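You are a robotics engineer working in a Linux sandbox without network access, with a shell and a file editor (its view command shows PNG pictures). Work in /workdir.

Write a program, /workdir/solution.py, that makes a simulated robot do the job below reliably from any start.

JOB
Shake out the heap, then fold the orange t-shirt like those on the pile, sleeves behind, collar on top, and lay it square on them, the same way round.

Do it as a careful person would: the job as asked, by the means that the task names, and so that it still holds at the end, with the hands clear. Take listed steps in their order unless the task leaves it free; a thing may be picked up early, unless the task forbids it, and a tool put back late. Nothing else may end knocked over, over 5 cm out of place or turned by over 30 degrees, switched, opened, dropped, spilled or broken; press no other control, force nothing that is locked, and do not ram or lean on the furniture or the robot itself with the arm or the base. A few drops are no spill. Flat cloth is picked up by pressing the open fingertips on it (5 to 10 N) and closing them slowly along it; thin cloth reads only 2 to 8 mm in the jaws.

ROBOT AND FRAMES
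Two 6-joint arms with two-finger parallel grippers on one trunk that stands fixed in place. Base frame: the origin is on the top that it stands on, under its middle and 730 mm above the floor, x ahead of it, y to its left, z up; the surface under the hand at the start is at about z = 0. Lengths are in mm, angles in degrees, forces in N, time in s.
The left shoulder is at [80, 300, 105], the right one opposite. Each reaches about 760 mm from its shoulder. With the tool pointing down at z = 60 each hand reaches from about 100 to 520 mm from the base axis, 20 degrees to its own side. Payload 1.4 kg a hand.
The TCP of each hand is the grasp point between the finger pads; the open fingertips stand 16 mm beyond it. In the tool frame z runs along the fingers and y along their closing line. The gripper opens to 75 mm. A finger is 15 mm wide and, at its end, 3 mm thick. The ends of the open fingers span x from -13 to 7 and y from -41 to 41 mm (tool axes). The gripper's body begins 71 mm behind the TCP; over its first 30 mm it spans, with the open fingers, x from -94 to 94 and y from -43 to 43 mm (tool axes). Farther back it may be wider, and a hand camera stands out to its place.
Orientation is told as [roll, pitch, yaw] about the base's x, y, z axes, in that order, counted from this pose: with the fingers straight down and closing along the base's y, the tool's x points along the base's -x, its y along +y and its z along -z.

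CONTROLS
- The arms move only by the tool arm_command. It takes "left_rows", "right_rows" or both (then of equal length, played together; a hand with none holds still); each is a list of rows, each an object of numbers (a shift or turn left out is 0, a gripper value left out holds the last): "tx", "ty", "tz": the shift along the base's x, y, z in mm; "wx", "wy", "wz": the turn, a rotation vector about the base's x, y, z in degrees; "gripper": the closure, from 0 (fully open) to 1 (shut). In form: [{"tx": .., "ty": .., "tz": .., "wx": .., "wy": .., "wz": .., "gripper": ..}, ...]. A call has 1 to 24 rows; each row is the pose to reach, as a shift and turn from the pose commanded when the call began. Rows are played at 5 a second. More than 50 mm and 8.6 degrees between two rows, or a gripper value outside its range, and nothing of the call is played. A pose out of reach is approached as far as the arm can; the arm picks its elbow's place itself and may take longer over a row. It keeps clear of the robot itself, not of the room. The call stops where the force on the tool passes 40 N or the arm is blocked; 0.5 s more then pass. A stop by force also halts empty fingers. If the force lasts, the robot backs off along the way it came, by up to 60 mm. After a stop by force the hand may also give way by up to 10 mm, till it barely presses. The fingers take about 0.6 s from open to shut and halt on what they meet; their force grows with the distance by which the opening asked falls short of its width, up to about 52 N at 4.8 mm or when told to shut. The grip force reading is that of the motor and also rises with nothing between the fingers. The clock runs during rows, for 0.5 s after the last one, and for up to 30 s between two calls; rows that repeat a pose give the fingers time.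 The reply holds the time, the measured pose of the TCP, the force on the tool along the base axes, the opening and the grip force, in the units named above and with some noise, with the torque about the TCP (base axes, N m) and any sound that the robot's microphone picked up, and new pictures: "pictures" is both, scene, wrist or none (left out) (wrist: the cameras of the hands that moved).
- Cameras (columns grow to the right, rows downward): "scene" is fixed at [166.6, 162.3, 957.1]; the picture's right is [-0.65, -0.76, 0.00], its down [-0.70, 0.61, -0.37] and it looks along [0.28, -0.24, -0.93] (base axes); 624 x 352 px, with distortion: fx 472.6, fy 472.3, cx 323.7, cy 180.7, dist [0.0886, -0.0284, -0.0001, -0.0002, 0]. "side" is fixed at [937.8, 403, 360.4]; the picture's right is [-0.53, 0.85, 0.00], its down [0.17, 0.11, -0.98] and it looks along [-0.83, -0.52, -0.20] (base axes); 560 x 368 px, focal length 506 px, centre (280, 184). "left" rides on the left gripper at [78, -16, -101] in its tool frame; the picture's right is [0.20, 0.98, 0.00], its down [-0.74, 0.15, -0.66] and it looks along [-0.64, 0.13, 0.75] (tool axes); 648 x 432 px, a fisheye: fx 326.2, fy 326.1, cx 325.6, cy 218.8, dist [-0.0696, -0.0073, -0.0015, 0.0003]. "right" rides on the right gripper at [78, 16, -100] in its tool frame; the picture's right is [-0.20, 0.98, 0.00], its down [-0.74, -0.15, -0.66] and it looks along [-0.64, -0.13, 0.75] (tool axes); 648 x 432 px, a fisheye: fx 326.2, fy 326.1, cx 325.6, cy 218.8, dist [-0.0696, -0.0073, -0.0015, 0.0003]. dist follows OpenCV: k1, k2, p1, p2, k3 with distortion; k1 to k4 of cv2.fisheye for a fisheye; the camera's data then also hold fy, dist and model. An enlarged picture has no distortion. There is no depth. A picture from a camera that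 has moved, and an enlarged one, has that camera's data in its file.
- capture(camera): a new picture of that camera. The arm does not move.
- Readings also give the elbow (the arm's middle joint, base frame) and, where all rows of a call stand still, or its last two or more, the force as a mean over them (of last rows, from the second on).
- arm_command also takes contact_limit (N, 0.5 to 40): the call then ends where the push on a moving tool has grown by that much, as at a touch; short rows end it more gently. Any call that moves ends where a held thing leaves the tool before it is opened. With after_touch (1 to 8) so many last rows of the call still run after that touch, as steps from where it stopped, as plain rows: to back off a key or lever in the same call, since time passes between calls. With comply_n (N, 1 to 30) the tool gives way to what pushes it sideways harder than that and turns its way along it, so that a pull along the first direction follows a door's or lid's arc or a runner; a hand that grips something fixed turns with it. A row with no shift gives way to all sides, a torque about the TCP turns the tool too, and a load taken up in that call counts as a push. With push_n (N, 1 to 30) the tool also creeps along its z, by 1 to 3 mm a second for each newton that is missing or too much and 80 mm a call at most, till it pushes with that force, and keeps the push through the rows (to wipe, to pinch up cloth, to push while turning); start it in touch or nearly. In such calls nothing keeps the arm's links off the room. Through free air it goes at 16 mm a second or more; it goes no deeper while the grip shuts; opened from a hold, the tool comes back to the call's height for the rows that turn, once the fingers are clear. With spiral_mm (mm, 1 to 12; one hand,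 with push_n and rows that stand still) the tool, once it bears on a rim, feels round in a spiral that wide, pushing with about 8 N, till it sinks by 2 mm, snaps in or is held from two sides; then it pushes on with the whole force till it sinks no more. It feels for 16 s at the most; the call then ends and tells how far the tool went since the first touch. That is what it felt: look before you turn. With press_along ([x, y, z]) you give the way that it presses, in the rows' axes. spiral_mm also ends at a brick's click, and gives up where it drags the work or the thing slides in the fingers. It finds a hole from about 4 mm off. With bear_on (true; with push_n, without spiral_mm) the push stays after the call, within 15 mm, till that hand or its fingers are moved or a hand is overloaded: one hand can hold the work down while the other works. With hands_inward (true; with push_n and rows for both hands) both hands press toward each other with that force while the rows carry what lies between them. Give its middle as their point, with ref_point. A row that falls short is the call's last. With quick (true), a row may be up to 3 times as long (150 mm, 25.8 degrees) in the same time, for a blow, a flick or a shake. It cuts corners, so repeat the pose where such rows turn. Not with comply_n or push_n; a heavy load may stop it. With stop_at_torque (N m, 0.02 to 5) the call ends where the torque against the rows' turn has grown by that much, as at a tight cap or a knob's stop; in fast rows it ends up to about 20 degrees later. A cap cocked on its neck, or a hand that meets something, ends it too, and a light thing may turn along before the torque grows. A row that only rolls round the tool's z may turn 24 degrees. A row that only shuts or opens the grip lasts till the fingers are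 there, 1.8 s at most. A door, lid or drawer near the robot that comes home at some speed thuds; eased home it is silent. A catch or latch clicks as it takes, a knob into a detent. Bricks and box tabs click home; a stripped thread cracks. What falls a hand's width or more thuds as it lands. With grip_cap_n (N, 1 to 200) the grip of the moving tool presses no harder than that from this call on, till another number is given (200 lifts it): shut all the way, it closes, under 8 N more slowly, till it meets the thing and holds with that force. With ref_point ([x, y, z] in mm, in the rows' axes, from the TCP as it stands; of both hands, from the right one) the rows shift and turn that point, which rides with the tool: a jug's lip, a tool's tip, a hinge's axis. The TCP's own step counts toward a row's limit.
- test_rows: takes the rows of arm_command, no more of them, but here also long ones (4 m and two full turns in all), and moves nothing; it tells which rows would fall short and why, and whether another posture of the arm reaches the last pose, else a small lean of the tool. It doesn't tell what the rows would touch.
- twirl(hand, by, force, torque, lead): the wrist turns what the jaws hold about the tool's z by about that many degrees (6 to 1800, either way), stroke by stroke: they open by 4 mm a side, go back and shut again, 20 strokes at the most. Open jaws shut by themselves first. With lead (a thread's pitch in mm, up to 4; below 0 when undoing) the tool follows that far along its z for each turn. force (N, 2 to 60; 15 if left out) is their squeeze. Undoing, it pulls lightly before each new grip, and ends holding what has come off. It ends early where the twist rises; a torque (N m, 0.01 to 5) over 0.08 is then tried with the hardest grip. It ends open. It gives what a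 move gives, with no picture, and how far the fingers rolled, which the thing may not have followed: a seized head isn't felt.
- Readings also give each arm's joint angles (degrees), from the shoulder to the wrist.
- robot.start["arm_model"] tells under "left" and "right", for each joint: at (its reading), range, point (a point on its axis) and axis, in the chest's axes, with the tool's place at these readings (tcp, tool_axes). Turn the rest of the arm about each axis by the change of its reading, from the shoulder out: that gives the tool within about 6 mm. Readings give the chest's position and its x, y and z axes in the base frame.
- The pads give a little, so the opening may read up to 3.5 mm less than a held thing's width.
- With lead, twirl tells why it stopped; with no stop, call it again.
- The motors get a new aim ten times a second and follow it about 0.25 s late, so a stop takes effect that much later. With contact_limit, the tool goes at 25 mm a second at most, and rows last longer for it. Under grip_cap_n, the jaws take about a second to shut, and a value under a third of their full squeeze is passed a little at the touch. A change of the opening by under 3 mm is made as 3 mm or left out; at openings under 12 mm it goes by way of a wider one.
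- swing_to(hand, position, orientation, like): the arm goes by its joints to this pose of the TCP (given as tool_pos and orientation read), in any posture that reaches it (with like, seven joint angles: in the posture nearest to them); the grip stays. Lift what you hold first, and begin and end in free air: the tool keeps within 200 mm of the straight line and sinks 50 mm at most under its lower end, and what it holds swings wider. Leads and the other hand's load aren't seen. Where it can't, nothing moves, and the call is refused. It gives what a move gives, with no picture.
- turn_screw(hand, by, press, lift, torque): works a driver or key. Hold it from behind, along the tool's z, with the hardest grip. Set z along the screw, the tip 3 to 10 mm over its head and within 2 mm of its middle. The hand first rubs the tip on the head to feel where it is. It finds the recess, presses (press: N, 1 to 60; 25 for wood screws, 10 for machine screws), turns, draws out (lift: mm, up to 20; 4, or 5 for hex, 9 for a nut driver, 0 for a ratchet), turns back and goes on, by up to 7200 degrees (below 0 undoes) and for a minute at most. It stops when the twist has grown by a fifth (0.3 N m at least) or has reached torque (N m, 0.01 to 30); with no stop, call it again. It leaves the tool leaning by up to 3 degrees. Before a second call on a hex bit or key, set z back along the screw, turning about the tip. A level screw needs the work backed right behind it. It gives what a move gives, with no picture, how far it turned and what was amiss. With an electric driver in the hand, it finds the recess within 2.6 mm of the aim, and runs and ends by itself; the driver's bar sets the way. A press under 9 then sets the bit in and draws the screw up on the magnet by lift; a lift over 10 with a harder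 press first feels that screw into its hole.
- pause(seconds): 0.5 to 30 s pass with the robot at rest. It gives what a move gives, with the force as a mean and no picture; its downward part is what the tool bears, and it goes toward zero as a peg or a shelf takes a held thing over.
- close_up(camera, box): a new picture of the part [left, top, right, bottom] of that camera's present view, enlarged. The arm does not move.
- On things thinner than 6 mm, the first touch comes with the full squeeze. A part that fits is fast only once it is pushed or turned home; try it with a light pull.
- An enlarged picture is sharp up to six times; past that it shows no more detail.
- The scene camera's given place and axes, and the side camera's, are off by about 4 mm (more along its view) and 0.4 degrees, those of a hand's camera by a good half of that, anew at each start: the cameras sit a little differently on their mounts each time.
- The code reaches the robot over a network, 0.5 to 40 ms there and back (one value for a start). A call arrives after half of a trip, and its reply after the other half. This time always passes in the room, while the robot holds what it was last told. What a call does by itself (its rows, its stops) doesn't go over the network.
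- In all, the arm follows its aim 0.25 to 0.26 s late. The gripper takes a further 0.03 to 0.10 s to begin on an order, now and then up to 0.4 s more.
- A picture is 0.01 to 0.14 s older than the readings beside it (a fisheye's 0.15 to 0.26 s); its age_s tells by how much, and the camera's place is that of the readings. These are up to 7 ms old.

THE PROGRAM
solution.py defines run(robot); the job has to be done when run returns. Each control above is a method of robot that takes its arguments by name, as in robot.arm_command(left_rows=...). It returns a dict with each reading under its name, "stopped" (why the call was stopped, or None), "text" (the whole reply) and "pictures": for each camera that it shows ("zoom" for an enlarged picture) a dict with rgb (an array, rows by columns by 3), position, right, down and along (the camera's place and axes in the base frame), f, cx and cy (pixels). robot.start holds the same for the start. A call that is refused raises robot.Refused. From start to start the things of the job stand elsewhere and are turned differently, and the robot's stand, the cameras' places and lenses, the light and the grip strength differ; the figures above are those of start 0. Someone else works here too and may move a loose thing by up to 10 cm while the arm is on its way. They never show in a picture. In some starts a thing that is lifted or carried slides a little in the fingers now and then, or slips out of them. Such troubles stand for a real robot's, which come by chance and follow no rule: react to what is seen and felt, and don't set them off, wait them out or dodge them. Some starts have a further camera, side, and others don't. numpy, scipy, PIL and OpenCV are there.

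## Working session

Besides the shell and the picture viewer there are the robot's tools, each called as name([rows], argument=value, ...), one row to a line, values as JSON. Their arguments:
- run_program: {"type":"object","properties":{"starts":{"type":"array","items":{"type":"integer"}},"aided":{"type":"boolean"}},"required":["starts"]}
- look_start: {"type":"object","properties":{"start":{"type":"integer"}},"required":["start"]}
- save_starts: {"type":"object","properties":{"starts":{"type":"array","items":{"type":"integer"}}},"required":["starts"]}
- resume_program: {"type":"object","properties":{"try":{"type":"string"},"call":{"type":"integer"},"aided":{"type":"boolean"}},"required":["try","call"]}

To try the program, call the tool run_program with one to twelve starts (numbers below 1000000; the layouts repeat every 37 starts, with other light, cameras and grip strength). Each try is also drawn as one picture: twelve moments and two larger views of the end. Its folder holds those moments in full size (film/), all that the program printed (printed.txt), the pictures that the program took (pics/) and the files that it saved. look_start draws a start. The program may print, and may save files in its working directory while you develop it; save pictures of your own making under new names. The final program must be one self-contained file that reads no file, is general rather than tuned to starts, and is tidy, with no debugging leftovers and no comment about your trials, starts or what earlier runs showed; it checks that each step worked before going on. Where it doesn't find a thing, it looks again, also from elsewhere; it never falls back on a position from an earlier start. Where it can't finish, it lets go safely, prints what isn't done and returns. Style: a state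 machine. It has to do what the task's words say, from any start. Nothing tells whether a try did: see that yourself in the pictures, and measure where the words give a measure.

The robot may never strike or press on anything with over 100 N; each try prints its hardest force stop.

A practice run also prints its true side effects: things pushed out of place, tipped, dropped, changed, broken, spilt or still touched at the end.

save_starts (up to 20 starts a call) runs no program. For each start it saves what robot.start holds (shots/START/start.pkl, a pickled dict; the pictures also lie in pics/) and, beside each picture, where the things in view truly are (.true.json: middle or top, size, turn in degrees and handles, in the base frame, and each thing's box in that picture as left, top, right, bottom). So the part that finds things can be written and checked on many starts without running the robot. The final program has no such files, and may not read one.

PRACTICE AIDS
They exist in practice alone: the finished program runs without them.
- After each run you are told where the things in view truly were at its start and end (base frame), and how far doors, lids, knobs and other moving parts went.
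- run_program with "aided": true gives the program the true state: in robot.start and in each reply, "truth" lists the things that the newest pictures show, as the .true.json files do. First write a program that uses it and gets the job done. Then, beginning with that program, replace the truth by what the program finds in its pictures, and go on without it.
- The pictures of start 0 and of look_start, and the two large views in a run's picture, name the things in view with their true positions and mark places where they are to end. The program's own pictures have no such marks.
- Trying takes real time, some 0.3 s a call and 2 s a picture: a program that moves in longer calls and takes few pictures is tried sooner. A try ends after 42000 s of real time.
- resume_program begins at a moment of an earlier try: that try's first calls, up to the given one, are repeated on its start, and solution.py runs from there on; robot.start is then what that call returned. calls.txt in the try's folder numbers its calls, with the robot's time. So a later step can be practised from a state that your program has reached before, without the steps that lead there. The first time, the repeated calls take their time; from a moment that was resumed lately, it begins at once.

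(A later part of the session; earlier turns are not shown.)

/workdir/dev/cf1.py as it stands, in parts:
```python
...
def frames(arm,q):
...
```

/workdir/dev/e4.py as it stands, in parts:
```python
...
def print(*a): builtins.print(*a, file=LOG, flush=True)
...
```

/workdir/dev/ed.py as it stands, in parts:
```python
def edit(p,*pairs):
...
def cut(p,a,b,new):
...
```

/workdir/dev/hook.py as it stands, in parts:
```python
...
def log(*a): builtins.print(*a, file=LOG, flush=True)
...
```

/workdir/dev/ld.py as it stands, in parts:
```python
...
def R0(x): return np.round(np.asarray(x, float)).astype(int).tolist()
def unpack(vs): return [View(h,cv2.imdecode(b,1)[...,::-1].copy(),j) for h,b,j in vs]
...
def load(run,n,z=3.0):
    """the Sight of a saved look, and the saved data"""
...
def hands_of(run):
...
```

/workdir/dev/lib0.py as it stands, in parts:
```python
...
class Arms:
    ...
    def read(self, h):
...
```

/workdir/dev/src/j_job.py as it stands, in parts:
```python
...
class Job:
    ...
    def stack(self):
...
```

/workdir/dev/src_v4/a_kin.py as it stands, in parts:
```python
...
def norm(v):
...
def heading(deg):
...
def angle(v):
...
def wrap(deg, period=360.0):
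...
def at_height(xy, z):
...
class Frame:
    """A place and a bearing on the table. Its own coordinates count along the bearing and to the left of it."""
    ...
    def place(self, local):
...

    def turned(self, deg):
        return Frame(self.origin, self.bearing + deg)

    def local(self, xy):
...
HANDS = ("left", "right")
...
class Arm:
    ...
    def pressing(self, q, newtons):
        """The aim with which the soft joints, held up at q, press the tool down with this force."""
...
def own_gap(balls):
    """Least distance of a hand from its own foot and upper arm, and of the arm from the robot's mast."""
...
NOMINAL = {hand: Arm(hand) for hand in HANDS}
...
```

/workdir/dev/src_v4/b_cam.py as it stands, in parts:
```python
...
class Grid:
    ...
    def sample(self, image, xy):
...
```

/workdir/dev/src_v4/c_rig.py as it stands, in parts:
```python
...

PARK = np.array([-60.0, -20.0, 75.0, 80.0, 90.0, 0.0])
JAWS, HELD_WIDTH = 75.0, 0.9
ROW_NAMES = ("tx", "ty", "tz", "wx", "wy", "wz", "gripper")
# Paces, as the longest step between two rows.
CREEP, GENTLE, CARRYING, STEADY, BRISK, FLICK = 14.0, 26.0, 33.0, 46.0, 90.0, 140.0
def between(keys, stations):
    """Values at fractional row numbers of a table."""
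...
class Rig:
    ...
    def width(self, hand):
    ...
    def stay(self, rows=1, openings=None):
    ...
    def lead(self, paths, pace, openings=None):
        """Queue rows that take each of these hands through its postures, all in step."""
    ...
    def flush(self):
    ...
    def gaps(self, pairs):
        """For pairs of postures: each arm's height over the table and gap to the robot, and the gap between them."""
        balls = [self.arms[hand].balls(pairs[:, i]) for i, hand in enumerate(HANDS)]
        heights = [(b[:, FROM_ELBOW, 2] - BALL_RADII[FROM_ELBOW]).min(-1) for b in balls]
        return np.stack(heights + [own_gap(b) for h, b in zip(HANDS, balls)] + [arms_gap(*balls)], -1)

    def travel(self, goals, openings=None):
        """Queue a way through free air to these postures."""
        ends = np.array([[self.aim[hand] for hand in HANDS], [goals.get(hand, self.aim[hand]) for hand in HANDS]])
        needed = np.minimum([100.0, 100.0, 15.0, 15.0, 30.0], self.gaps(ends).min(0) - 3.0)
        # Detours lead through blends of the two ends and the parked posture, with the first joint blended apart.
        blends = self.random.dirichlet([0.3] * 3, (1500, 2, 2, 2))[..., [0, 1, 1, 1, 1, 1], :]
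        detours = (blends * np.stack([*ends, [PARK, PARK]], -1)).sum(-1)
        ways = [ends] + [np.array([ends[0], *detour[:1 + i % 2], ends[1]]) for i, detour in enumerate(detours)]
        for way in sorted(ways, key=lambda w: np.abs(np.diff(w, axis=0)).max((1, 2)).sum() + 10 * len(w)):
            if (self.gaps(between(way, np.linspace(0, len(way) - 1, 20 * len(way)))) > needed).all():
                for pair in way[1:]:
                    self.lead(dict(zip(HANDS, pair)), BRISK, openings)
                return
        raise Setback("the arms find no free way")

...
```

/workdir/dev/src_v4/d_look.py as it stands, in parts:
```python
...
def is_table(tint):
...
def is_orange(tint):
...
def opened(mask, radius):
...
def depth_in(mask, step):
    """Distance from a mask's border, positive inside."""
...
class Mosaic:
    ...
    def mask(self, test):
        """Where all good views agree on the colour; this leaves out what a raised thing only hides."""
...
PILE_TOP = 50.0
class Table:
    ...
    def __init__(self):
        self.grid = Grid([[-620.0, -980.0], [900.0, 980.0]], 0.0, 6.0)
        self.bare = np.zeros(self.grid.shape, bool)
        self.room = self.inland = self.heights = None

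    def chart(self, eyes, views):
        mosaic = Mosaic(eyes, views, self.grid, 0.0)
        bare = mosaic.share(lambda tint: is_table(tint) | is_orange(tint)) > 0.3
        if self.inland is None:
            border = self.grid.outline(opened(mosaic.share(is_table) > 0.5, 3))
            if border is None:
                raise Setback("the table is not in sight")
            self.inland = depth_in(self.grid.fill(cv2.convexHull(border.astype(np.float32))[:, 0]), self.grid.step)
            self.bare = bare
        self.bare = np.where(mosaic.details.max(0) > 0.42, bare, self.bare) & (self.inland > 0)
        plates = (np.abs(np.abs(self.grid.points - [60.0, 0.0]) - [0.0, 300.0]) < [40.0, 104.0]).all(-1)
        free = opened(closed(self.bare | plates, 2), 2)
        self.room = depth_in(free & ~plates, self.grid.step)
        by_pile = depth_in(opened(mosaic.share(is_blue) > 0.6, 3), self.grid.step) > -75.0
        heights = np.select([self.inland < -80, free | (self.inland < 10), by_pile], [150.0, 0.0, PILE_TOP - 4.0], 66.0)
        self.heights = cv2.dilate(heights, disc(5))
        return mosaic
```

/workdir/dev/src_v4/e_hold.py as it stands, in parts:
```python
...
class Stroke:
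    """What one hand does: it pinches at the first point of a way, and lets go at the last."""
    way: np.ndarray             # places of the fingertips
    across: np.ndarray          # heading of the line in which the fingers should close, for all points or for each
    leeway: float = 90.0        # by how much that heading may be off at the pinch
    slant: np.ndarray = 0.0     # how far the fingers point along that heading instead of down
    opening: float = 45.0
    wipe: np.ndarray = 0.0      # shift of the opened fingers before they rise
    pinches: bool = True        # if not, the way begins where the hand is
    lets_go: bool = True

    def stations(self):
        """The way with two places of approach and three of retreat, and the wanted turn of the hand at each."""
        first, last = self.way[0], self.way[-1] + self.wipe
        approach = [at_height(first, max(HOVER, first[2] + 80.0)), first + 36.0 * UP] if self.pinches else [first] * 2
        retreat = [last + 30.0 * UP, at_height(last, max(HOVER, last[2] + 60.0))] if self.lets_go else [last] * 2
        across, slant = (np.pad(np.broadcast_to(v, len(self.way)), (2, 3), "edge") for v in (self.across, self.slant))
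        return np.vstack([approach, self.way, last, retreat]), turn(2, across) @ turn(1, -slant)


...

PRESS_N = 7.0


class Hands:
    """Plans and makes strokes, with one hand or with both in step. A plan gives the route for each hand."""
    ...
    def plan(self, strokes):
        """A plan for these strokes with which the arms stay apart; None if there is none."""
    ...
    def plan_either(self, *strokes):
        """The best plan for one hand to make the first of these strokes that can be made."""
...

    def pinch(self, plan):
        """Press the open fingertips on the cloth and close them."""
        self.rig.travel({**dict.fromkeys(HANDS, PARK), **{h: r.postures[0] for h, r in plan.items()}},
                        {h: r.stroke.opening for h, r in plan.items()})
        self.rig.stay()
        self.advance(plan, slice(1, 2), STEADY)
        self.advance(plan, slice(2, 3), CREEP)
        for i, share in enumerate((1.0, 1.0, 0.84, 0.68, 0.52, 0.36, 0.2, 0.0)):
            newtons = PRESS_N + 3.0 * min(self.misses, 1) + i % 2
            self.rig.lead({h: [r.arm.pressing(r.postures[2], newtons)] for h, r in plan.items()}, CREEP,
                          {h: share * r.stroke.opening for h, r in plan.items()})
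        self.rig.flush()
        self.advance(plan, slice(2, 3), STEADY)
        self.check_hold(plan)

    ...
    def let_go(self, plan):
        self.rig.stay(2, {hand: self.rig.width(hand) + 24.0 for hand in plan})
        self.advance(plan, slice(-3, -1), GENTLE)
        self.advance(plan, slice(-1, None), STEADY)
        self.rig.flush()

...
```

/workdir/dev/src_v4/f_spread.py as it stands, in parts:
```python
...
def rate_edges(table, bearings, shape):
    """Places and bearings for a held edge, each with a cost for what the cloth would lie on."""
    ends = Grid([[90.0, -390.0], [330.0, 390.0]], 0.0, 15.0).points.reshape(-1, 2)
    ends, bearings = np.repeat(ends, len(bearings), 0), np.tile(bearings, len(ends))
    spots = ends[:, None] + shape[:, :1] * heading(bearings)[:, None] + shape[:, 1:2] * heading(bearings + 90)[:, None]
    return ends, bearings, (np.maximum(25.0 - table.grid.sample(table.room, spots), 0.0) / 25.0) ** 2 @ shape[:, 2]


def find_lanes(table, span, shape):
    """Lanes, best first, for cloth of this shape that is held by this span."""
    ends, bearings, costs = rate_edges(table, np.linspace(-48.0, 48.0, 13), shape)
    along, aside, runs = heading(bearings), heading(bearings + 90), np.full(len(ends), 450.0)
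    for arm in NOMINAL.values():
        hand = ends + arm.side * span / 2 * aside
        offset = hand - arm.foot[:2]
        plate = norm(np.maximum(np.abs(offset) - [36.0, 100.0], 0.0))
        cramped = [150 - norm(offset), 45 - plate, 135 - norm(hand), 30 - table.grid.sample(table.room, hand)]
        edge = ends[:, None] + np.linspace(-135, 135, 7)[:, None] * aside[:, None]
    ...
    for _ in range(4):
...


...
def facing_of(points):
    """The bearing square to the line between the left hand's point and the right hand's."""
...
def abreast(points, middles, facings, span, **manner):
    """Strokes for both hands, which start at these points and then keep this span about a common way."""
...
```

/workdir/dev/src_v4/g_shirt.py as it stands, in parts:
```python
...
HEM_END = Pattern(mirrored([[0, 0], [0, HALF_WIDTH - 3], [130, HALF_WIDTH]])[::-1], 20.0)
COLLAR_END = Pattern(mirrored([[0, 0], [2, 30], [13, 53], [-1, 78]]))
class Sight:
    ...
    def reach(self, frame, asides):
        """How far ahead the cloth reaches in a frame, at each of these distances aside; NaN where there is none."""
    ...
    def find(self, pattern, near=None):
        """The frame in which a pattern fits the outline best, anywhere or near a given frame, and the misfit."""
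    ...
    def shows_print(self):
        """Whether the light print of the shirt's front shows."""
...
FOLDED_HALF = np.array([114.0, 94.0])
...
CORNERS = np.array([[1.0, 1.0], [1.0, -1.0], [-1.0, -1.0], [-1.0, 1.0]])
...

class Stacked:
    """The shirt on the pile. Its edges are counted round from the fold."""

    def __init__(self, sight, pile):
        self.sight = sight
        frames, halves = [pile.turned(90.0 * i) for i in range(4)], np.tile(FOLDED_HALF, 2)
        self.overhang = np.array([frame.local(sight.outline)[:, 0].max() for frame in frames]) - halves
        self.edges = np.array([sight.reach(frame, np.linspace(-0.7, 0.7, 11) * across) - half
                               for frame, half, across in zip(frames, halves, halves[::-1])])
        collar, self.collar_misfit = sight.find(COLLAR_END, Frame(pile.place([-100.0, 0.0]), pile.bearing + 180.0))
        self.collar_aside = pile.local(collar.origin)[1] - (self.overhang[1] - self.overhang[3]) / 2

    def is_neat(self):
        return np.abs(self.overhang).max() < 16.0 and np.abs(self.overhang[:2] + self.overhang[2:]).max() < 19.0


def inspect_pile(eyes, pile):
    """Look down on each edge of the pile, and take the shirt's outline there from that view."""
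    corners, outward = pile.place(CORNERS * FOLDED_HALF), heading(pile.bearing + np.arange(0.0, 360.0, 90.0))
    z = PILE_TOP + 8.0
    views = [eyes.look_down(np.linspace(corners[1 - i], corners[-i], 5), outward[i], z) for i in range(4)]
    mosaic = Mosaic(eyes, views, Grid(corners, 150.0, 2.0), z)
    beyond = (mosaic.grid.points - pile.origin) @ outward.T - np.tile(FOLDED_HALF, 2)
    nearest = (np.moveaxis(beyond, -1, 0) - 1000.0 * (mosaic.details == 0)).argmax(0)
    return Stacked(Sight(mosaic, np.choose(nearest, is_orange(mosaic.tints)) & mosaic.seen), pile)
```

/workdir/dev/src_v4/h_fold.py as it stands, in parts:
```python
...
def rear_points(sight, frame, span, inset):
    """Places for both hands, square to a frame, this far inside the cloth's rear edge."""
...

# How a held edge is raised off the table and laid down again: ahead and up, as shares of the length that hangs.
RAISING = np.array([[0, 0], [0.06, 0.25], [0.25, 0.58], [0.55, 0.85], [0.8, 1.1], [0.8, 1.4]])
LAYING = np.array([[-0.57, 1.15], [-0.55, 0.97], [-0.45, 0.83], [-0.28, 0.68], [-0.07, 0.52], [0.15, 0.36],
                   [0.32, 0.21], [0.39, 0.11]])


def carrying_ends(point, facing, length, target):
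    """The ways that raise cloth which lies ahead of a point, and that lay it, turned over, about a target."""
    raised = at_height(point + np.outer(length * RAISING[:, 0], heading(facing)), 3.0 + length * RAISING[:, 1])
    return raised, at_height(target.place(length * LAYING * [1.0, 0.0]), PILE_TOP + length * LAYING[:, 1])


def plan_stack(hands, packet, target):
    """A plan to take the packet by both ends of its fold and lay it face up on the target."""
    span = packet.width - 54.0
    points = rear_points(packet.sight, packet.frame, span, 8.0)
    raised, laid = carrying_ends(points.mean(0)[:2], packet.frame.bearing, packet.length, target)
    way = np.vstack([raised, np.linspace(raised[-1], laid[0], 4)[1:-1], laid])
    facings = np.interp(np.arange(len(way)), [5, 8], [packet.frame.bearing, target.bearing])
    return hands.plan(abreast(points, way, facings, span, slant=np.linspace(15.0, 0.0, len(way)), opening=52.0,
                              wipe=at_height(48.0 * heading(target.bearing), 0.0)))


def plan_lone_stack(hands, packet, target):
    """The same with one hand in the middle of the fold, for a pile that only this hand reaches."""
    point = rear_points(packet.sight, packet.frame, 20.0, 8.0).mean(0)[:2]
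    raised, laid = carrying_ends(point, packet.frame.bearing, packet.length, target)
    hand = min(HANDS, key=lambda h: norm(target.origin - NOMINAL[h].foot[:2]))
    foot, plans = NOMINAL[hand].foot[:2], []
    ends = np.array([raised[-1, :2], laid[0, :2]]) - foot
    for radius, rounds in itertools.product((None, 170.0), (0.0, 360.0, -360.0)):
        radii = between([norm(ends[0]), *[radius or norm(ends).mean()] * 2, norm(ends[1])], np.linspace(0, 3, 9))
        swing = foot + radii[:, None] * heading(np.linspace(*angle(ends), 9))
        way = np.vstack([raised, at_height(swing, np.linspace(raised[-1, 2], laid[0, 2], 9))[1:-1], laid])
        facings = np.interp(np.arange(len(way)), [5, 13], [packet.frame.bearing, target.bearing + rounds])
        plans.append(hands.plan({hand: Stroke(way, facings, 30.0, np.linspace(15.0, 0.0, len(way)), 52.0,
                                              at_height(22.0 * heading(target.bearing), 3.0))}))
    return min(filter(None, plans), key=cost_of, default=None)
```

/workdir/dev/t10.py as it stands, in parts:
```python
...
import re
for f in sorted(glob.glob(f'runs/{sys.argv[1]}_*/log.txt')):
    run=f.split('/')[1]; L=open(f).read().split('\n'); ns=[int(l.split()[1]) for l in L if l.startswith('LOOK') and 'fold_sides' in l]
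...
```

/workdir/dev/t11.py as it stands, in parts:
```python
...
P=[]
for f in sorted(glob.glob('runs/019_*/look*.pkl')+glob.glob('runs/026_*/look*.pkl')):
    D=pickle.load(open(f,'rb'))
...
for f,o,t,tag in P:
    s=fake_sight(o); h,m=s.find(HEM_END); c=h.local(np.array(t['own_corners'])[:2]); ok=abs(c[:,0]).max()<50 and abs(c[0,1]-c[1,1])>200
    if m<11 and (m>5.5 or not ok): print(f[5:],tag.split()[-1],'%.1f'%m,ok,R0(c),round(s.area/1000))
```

```bash
cd /workdir && cat > dev/e1.py <<'EOF'
exec(open('/workdir/dev/ed.py').read())
edit('src/c_rig.py',
('''PARK = np.array([-60.0, -20.0, 75.0, 80.0, 90.0, 0.0])
''','''PARK = np.array([-60.0, -20.0, 75.0, 80.0, 90.0, 0.0])
DRAWN_IN = np.array([-60.0, -38.0, 65.0, 80.0, 90.0, 0.0])
'''),
("and the parked posture, with","and the drawn-in posture, with"),
("[PARK, PARK]], -1)","[DRAWN_IN] * 2], -1)"),
("[own_gap(b) for h, b in zip(HANDS, balls)]","[own_gap(b) for b in balls]"))
edit('src/d_look.py',
('''        self.room = self.inland = self.heights = None
''','''        self.heights = None
        self.inland = self.clearance = self.room = None     # distances from the edge, from things, and from anything
'''),
('''        self.room = depth_in(free & ~plates, self.grid.step)
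''','''        self.room = depth_in(free & ~plates, self.grid.step)
        self.clearance = depth_in((free | (self.inland < 20)) & ~plates, self.grid.step)
'''))
edit('src/f_spread.py',
('''    return ends, bearings, (np.maximum(25.0 - table.grid.sample(table.room, spots), 0.0) / 25.0) ** 2 @ shape[:, 2]
''','''    lack = np.maximum((45.0 - table.clearance) / 25.0, (15.0 - table.inland) / 40.0).clip(min=0.0)
    return ends, bearings, table.grid.sample(lack, spots) ** 2 @ shape[:, 2]
'''),
("30 - table.grid.sample(table.room, hand)]","45 - table.grid.sample(table.room, hand)]"),
('''        plate = norm(np.maximum(np.abs(offset) - [36.0, 100.0], 0.0))
''',''),("150 - norm(offset), 45 - plate, ","150 - norm(offset), "))
edit('src/e_hold.py',
('''    pinches: bool = True ''','''    press: float = 7.0          # in newtons
    smooths: bool = False       # whether the fingers also press as they open, to spread what they have gathered
    pinches: bool = True '''),
('''PRESS_N = 7.0


''',''),
('''        for i, share in enumerate((1.0, 1.0, 0.84, 0.68, 0.52, 0.36, 0.2, 0.0)):
            newtons = PRESS_N + 3.0 * min(self.misses, 1) + i % 2
            self.rig.lead({h: [r.arm.pressing(r.postures[2], newtons)] for h, r in plan.items()}, CREEP,
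                          {h: share * r.stroke.opening for h, r in plan.items()})
        self.rig.flush()
''','''        self.bear_down(plan, 2, (1.0, 1.0, 0.84, 0.68, 0.52, 0.36, 0.2, 0.0))
'''),
('''    def pinch(self, plan):
''','''    def bear_down(self, plan, station, shares):
        """Press at a station while the jaws go through these shares of their opening."""
        for i, share in enumerate(shares):
            # The press changes from row to row, since a row that only works the jaws would wait for them.
            extra = 3.0 * min(self.misses, 1) + i % 2
            aims = {h: [r.arm.pressing(r.postures[station], r.stroke.press + extra)] for h, r in plan.items()}
            self.rig.lead(aims, CREEP, {h: share * r.stroke.opening for h, r in plan.items()})
        self.rig.flush()

    def pinch(self, plan):
'''),
('''        self.rig.stay(2, {hand: self.rig.width(hand) + 24.0 for hand in plan})
''','''        if any(route.stroke.smooths for route in plan.values()):
            self.bear_down(plan, -4, [0.0, 0.0, *np.linspace(0.2, 1.0, 7), 1.0])
        else:
            self.rig.stay(2, {hand: self.rig.width(hand) + 24.0 for hand in plan})
'''))
cut('src/h_fold.py','# How a held edge is raised',None,'''# How a held edge is raised off the table and laid down again: ahead and up, as shares of the length that hangs.
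RAISING = np.array([[0, 0], [0.06, 0.25], [0.25, 0.58], [0.55, 0.85], [0.8, 1.1], [0.8, 1.4]])
LAYING = np.array([[-0.96, 1.15], [-0.94, 0.97], [-0.84, 0.83], [-0.67, 0.68], [-0.46, 0.52], [-0.24, 0.36],
                   [-0.07, 0.21], [0.0, 0.11]])


def upright(frame, profile, floor):
    """A way in the upright plane along a frame."""
    return at_height(frame.place(profile * [1.0, 0.0]), floor + profile[:, 1])


def plan_turn_over(hands, packet, target, floor):
    """A plan to take the face-down packet by both ends of its fold and lay it face up about a target."""
    span = packet.width - 54.0
    points = rear_points(packet.sight, packet.frame, span, 8.0)
    raised = upright(Frame(points.mean(0)[:2], packet.frame.bearing), packet.length * RAISING, 3.0)
    laid = upright(target.ahead(packet.length / 2 - 40.0), packet.length * LAYING, floor)
    way = np.vstack([raised, np.linspace(raised[-1], laid[0], 4)[1:-1], laid])
    facings = np.interp(np.arange(len(way)), [5, 8], [packet.frame.bearing, target.bearing])
    return hands.plan(abreast(points, way, facings, span, slant=np.linspace(15.0, 0.0, len(way)), opening=52.0,
                              wipe=at_height(48.0 * heading(target.bearing), 0.0)))


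def plan_ferry(hands, packet, pile):
    """A plan for one hand to take the face-up packet behind its fold and swing it round its own foot to the pile."""
    hand = min(HANDS, key=lambda h: norm(pile.origin - NOMINAL[h].foot[:2]))
    foot, hanging, plans = NOMINAL[hand].foot[:2], packet.length - 22.0, []
    raised = upright(packet.frame.ahead(28.0), hanging * RAISING, 3.0)
    laid = upright(pile.ahead(94.0), hanging * LAYING, PILE_TOP)
    laid[-1, 2] = PILE_TOP + 8.0
    ends = np.array([raised[-1, :2], laid[0, :2]]) - foot
    for radius, rounds in itertools.product((norm(ends).mean(), 175.0), (0.0, 360.0)):
        radii = between([norm(ends[0]), radius, radius, norm(ends[1])], np.linspace(0, 3, 9))
        swing = foot + radii[:, None] * heading(np.linspace(*angle(ends), 9))
        way = np.vstack([raised, at_height(swing, np.linspace(raised[-1, 2], laid[0, 2], 9))[1:-1], laid])
        turning = (pile.bearing + 180.0 - packet.frame.bearing) % 360.0 - rounds
        across = packet.frame.bearing + 90.0 + np.interp(np.arange(len(way)), [5, 13], [0.0, turning])
        plans.append(hands.plan({hand: Stroke(way, across, 5.0, opening=JAWS, press=9.0, smooths=True)}))
    return min(filter(None, plans), key=cost_of, default=None)


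def plan_stopover(hands, packet, pile):
    """A plan to turn the packet over on the table, at a place from which one hand can take it on to the pile."""
    for ahead, deg in itertools.product((40.0, -20.0, 100.0), (0.0, 25.0, -25.0)):
        target = packet.frame.ahead(ahead).turned(deg)
        turned = replace(packet, frame=target.ahead(FOLDED_HALF[0]).turned(180.0))
        clear = hands.table.grid.sample(hands.table.room, target.place(CORNERS * FOLDED_HALF)).min() > 15.0
        if plan := clear and plan_ferry(hands, turned, pile) and plan_turn_over(hands, packet, target, 0.0):
            return plan
    return None


def plan_tug(hands, stacked):
    """A plan to draw out the edge that falls shortest of its place, at one end or at both; None if none does."""
    lacks = stacked.lacks()
    for edge in np.argsort(-lacks.max(1)):
        frame, strokes = stacked.frames[edge], []
        for end in np.argsort(-lacks[edge])[:(lacks[edge] > max(6.0, 0.4 * lacks.max())).sum()]:
            profile = np.c_[np.linspace(-14.0, lacks[edge, end] - 11.0, 5), [4.0, 16.0, 20.0, 18.0, 12.0]]
            way = upright(Frame(frame.place(stacked.handles[edge, end]), frame.bearing), profile, PILE_TOP)
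            strokes.append(Stroke(way, frame.bearing, 30.0, wipe=at_height(15.0 * heading(frame.bearing), 3.0)))
        both = (hands.plan(dict(zip(HANDS, pair))) for pair in itertools.permutations(strokes, 2))
        if plan := next(filter(None, both), None) or hands.plan_either(*strokes):
            return plan
    return None


''')
edit('src/a_kin.py',('''    def turned(self, deg):''','''    def ahead(self, distance):
        return Frame(self.place([distance, 0.0]), self.bearing)

    def turned(self, deg):'''))
cut('src/g_shirt.py','class Stacked:','def inspect_pile','''class Stacked:
    """The shirt on the pile. Its edges are counted round from the fold, and each has a handle near either end."""

    def __init__(self, sight, pile):
        self.sight, self.frames = sight, [pile.turned(90.0 * i) for i in range(4)]
        asides = np.outer([58.0, 70.0, 58.0, 70.0], np.linspace(-1.0, 1.0, 11))
        reaches = np.nan_to_num([sight.reach(frame, row) for frame, row in zip(self.frames, asides)])
        self.handles = np.stack([reaches, asides], -1)[:, [0, -1]]
        outermost = np.array([frame.local(sight.outline)[:, 0].max() for frame in self.frames])
        self.overhang = outermost - np.tile(FOLDED_HALF, 2)
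        self.bulges = outermost - np.percentile(reaches, 65, axis=1)
        self.skew = np.degrees(np.mean((reaches[:, 0] - reaches[:, -1]) / np.ptp(asides, axis=1)))
        self.fill = sight.area / np.prod(outermost[:2] + outermost[2:])
        collar, self.collar_misfit = sight.find(COLLAR_END, self.frames[2].ahead(100.0))
        self.collar_aside = pile.local(collar.origin)[1] - (outermost[1] - outermost[3]) / 2
        beside = (np.abs(pile.local(sight.grid.points)) > FOLDED_HALF + 14.0).any(-1)
        self.pile_moved = opened(beside & sight.mosaic.mask(is_blue), 2).sum() > 150

    def lacks(self):
        """How far each handle lies inside its place."""
        reaches = self.handles[..., 0]
        least = np.tile(FOLDED_HALF - 9.0, 2)[:, None]
        return np.maximum((reaches + np.roll(reaches, 2, 0)[:, ::-1]) / 2, least) - reaches

    def is_folded(self):
        oversize = self.overhang[:2] + self.overhang[2:]
        whole = self.sight.shows_print() and self.collar_misfit < 9.0 and self.lacks().max() < 70.0
        return whole and oversize.max() < 45.0 and not self.pile_moved

    def flaw(self):
        """The worst departure from a neat shirt that lies square on the pile, as a share of what is allowed."""
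        lengths = np.abs([*self.overhang, *(self.overhang[:2] + self.overhang[2:]), self.collar_aside]) / 25.0
        return max(*lengths, *self.bulges / 18.0, abs(self.skew) / 9.0, (1.0 - self.fill) / 0.2,
                   self.collar_misfit / 8.0)


''')
EOF
python3 dev/e1.py; cat > dev/t14.py <<'EOF'
exec(open('/workdir/dev/ld.py').read())
def stacked(run,n):
    s,D=load(run,n); eyes=D['eyes']; vs=unpack(D['views']); it=iter(vs); eyes.look_down=lambda *a:next(it)
    b=D['truth']['folded blue t-shirt']; pile=Frame(np.array(b['centre'][:2]),wrap(b['yaw']-88.7)); return inspect_pile(eyes,pile),D,pile
if __name__=='__main__':
  for f in sorted(glob.glob('runs/0[2-9]*/look*.pkl')):
    D=pickle.load(open(f,'rb')); t=D['truth'].get('orange t-shirt')
    if len(D['views'])!=4 or not t or t['centre'][2]<50: continue
    k,D,p=stacked(f.split('/')[1],int(f[-6:-4]))
    print(f[5:-4],R0(k.overhang),'bulge',R0(k.bulges),'skew %.0f fill %.2f col %.0f %.1f'%(k.skew,k.fill,k.collar_aside,k.collar_misfit),k.pile_moved,k.is_folded(),'%.2f'%k.flaw(),R0(k.lacks()))
EOF
python3 dev/t14.py
```

```text
026_start2/look11 [15, -6, -12, 10] bulge [2, 3, 6, 4] skew 2 fill 0.84 col 20 2.6 False True 0.79 [[-20, -7], [1, 2], [7, 20], [15, -1]]
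026_start9/look09 [8, -10, -21, -13] bulge [8, 2, 6, 10] skew 3 fill 0.86 col 4 4.4 False True 0.90 [[-16, -8], [9, 4], [12, 28], [16, 21]]
027_start31/look01 [-14, 31, 65, -12] bulge [5, 11, 20, 6] skew 5 fill 0.63 col -32 7.2 False False 2.59 [[27, 54], [44, -17], [-47, 17], [17, 16]]
027_start31/look02 [20, 32, -25, -1] bulge [5, 14, 9, 25] skew -8 fill 0.74 col 43 4.3 False False 1.74 [[-15, -18], [-6, -41], [28, 47], [73, 6]]
027_start31/look03 [-1, 46, 19, 35] bulge [9, 18, 7, 11] skew -11 fill 0.70 col 61 5.1 False False 3.27 [[9, -8], [5, -21], [24, -7], [21, -5]]
027_start31/look04 [3, 46, 5, 23] bulge [6, 18, 4, 11] skew -7 fill 0.75 col 55 3.6 False False 2.76 [[-6, -12], [0, -18], [26, 6], [18, 0]]
027_start31/look05 [3, 44, 11, 31] bulge [8, 20, 7, 13] skew -11 fill 0.70 col 60 4.2 False False 3.00 [[9, -12], [2, -22], [26, 1], [22, -2]]
027_start31/look06 [7, 46, -2, 32] bulge [4, 17, 3, 13] skew -9 fill 0.75 col 58 4.0 False False 3.12 [[-3, -16], [4, -17], [26, 3], [17, -4]]
028_start31/look02 [-11, -4, 24, -1] bulge [5, 14, 7, 9] skew 0 fill 0.79 col -5 5.9 False True 1.03 [[10, 30], [24, 1], [-23, -10], [9, -6]]
028_start31/look03 [-11, -1, 22, 1] bulge [4, 14, 7, 6] skew -0 fill 0.80 col -5 5.2 False True 0.98 [[11, 30], [22, -3], [-23, -11], [7, -6]]
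028_start31/look04 [-9, 18, 22, -1] bulge [6, 21, 8, 10] skew -2 fill 0.75 col 6 5.6 False True 1.26 [[11, 28], [22, -18], [-28, -9], [18, -8]]
029_start31/look02 [-11, -4, 25, -3] bulge [7, 12, 9, 5] skew 2 fill 0.76 col -11 6.8 False True 1.19 [[27, 40], [32, 1], [-25, -5], [5, 18]]
029_start31/look03 [18, 24, -16, -40] bulge [4, 3, 10, 4] skew -4 fill 0.84 col 3 4.8 False False 1.59 [[105, -15], [-30, -31], [15, 105], [45, 40]]
029_start31/look04 [18, 21, 10, -9] bulge [5, 6, 12, 2] skew -2 fill 0.77 col -21 4.6 False True 1.13 [[33, -2], [-28, -16], [2, 3], [16, 28]]
029_start31/look05 [17, 23, 2, 10] bulge [6, 19, 8, 1] skew -5 fill 0.75 col -11 4.3 False True 1.30 [[-5, -3], [20, -12], [3, 5], [12, -10]]
029_start31/look06 [26, 21, 2, 0] bulge [7, 9, 12, 2] skew -2 fill 0.79 col -14 4.8 False True 1.14 [[-16, -11], [1, -16], [11, 16], [16, -1]]
```

```bash
cd /workdir && cat > dev/t15.py <<'EOF'
exec(open('/workdir/dev/ld.py').read())
import re
for r in sorted(glob.glob('runs/019_*')+glob.glob('runs/026_*')):
    run=r[5:]; H=hands_of(run); L=open(r+'/log.txt').read().split('\n')
    calls={int(m[1]):(np.array(eval(m[2])),float(m[3]),np.array(eval(m[4]))) for l in L if (m:=re.match(r'  #(\d+) .* l (\[.*?\]) F.*? w([\d.]+) r (\[.*?\]) F',l))}
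    for f in sorted(glob.glob(r+'/look*.pkl')):
        n=int(f[-6:-4]); s,D=load(run,n); t=D['truth']['orange t-shirt']
        strange=s.mosaic.mask(lambda t:~is_table(t)&~is_orange(t))&(s.depth<-20); room=H.table.grid.sample(H.table.room,s.grid.points)
        ch=opened(strange&(room>25),6).sum()
        if ch: print('   changed',run,n,ch,R0(s.grid.points[opened(strange&(room>25),6)].mean(0)))
        c=[k for k in calls if k<D['call'] and calls[k][1]>15]
        if not c or s.area<80000 or 'fold' in D['tag']: continue
        a,_,b=calls[max(c)]; hem,m=s.find(HEM_END); true=norm(np.mean(t['own_corners'][:2],0)[:2]-hem.origin)<60
        if 5<m<12: print(run,n,'%.1f'%m,true,'span',int(norm(a-b)),'turn',int(wrap(hem.bearing-facing_of([a,b])-180)),'len',int(hem.local((a+b)/2)[0]),flush=True)
EOF
python3 dev/t15.py
```

```text
019_start0 2 5.6 True span 323 turn 4 len 295
019_start1 18 8.7 True span 394 turn -84 len 191
019_start14 1 5.8 True span 429 turn 0 len 268
019_start2 3 5.6 True span 295 turn 15 len 337
019_start2 6 5.7 True span 273 turn -177 len 8
019_start2 7 7.1 True span 272 turn -178 len -8
019_start2 9 6.1 True span 484 turn 0 len 327
019_start20 2 5.5 True span 321 turn -2 len 281
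019_start3 3 10.9 True span 351 turn -104 len 178
019_start3 4 10.8 False span 466 turn -66 len 191
019_start3 5 5.0 False span 444 turn 90 len 155
019_start33 3 5.1 True span 349 turn 102 len 174
019_start33 20 7.9 False span 438 turn 87 len 160
019_start7 4 11.7 False span 368 turn -75 len 223
019_start8 4 7.4 False span 386 turn 94 len 147
019_start8 7 6.2 True span 459 turn -4 len 296
019_start8 8 5.4 True span 255 turn -2 len 28
019_start8 12 6.1 False span 264 turn 101 len 132
019_start8 13 6.3 True span 258 turn -95 len 143
026_start0 2 6.9 True span 291 turn 2 len 287
026_start10 1 6.8 True span 448 turn 0 len 288
026_start12 2 11.1 False span 360 turn -73 len 162
026_start12 3 6.5 True span 448 turn -3 len 290
026_start12 7 5.9 True span 283 turn -176 len 20
026_start16 4 5.2 True span 471 turn 0 len 303
026_start16 7 6.0 True span 403 turn 8 len 303
026_start16 8 5.5 True span 273 turn -174 len -2
026_start18 2 6.7 False span 361 turn 80 len 123
026_start18 4 5.4 True span 247 turn 175 len 1
026_start18 5 5.6 True span 254 turn -176 len -4
026_start18 6 5.9 True span 346 turn -2 len 354
026_start2 2 11.4 False span 385 turn -80 len 174
026_start22 3 5.4 True span 415 turn 2 len 304
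026_start22 6 6.0 True span 319 turn -2 len 304
026_start22 9 5.8 True span 336 turn 0 len 290
026_start28 1 5.9 True span 436 turn -2 len 270
026_start28 9 8.5 False span 284 turn 171 len -10
026_start35 6 5.0 True span 400 turn 2 len 290
026_start35 7 5.8 True span 289 turn 175 len -8
026_start35 8 8.0 True span 285 turn 179 len -6
026_start7 4 5.0 True span 463 turn 1 len 333
026_start7 9 7.9 False span 486 turn 91 len 159
026_start8 3 6.9 False span 450 turn 87 len 167
```

```bash
cd /workdir && python3 - <<'EOF'
s=open('dev/t15.py').read()
s=s.replace("hem,m=s.find(HEM_END);","hem,m=s.find(HEM_END,Frame((a+b)[:2]/2,facing_of([a,b])).ahead(300).turned(180));").replace("if 5<m<12","if 6.2<m<16")
exec(s)
EOF
```

```text
019_start0 15 14.4 False span 495 turn -18 len 259
019_start0 18 14.3 False span 282 turn 14 len 376
019_start0 20 15.3 False span 467 turn -19 len 262
019_start12 2 15.7 False span 362 turn 2 len 288
019_start12 4 15.1 False span 259 turn 25 len 355
019_start2 2 15.0 False span 384 turn -5 len 274
019_start2 5 15.8 False span 275 turn 24 len 366
019_start2 8 14.4 False span 487 turn -18 len 260
019_start20 4 14.7 False span 481 turn -17 len 267
019_start3 4 14.7 False span 466 turn 30 len 254
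019_start3 6 15.1 False span 286 turn 3 len 316
019_start31 3 13.3 False span 263 turn 14 len 241
019_start33 20 9.0 True span 438 turn -11 len 313
019_start5 16 14.3 False span 278 turn 17 len 379
019_start5 17 11.9 False span 288 turn 11 len 374
019_start7 5 14.9 False span 426 turn 2 len 245
019_start7 8 15.6 False span 290 turn -29 len 325
019_start8 3 15.1 False span 377 turn 8 len 290
019_start8 4 8.5 True span 386 turn 0 len 305
019_start8 5 15.6 False span 367 turn -24 len 283
019_start8 6 15.4 False span 386 turn -28 len 318
019_start8 7 6.2 True span 459 turn -4 len 296
019_start8 10 11.6 False span 261 turn -6 len 337
019_start8 12 11.5 False span 264 turn 2 len 316
019_start8 13 8.3 False span 258 turn -5 len 299
026_start0 2 7.0 True span 291 turn 2 len 287
026_start10 1 6.9 True span 448 turn 0 len 288
026_start10 2 14.0 False span 394 turn -13 len 293
026_start10 5 15.4 False span 277 turn 20 len 368
026_start12 2 15.1 False span 360 turn 24 len 300
026_start12 3 6.5 True span 448 turn -3 len 290
026_start12 4 15.2 False span 483 turn -19 len 261
026_start12 5 15.1 False span 367 turn -27 len 329
026_start12 7 15.3 False span 283 turn 15 len 372
026_start16 3 15.3 False span 380 turn 24 len 313
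026_start16 6 15.4 False span 266 turn -18 len 377
026_start16 8 12.4 False span 273 turn -19 len 337
026_start18 2 15.7 True span 361 turn -12 len 288
026_start18 7 14.9 False span 321 turn 10 len 334
026_start2 2 15.8 False span 385 turn 15 len 312
026_start22 2 15.4 False span 351 turn 24 len 283
026_start22 7 15.7 False span 248 turn -4 len 366
026_start28 9 9.8 True span 284 turn 12 len 343
026_start28 10 13.9 False span 466 turn 14 len 262
026_start35 7 13.1 False span 289 turn 3 len 372
026_start7 5 14.9 False span 288 turn 7 len 374
026_start7 8 15.1 False span 505 turn -18 len 265
026_start7 9 8.0 True span 486 turn -4 len 294
026_start8 2 14.5 False span 402 turn 30 len 294
026_start8 3 7.9 True span 450 turn -6 len 294
026_start8 4 14.3 False span 469 turn -28 len 253
026_start8 7 14.4 False span 267 turn 26 len 357
```

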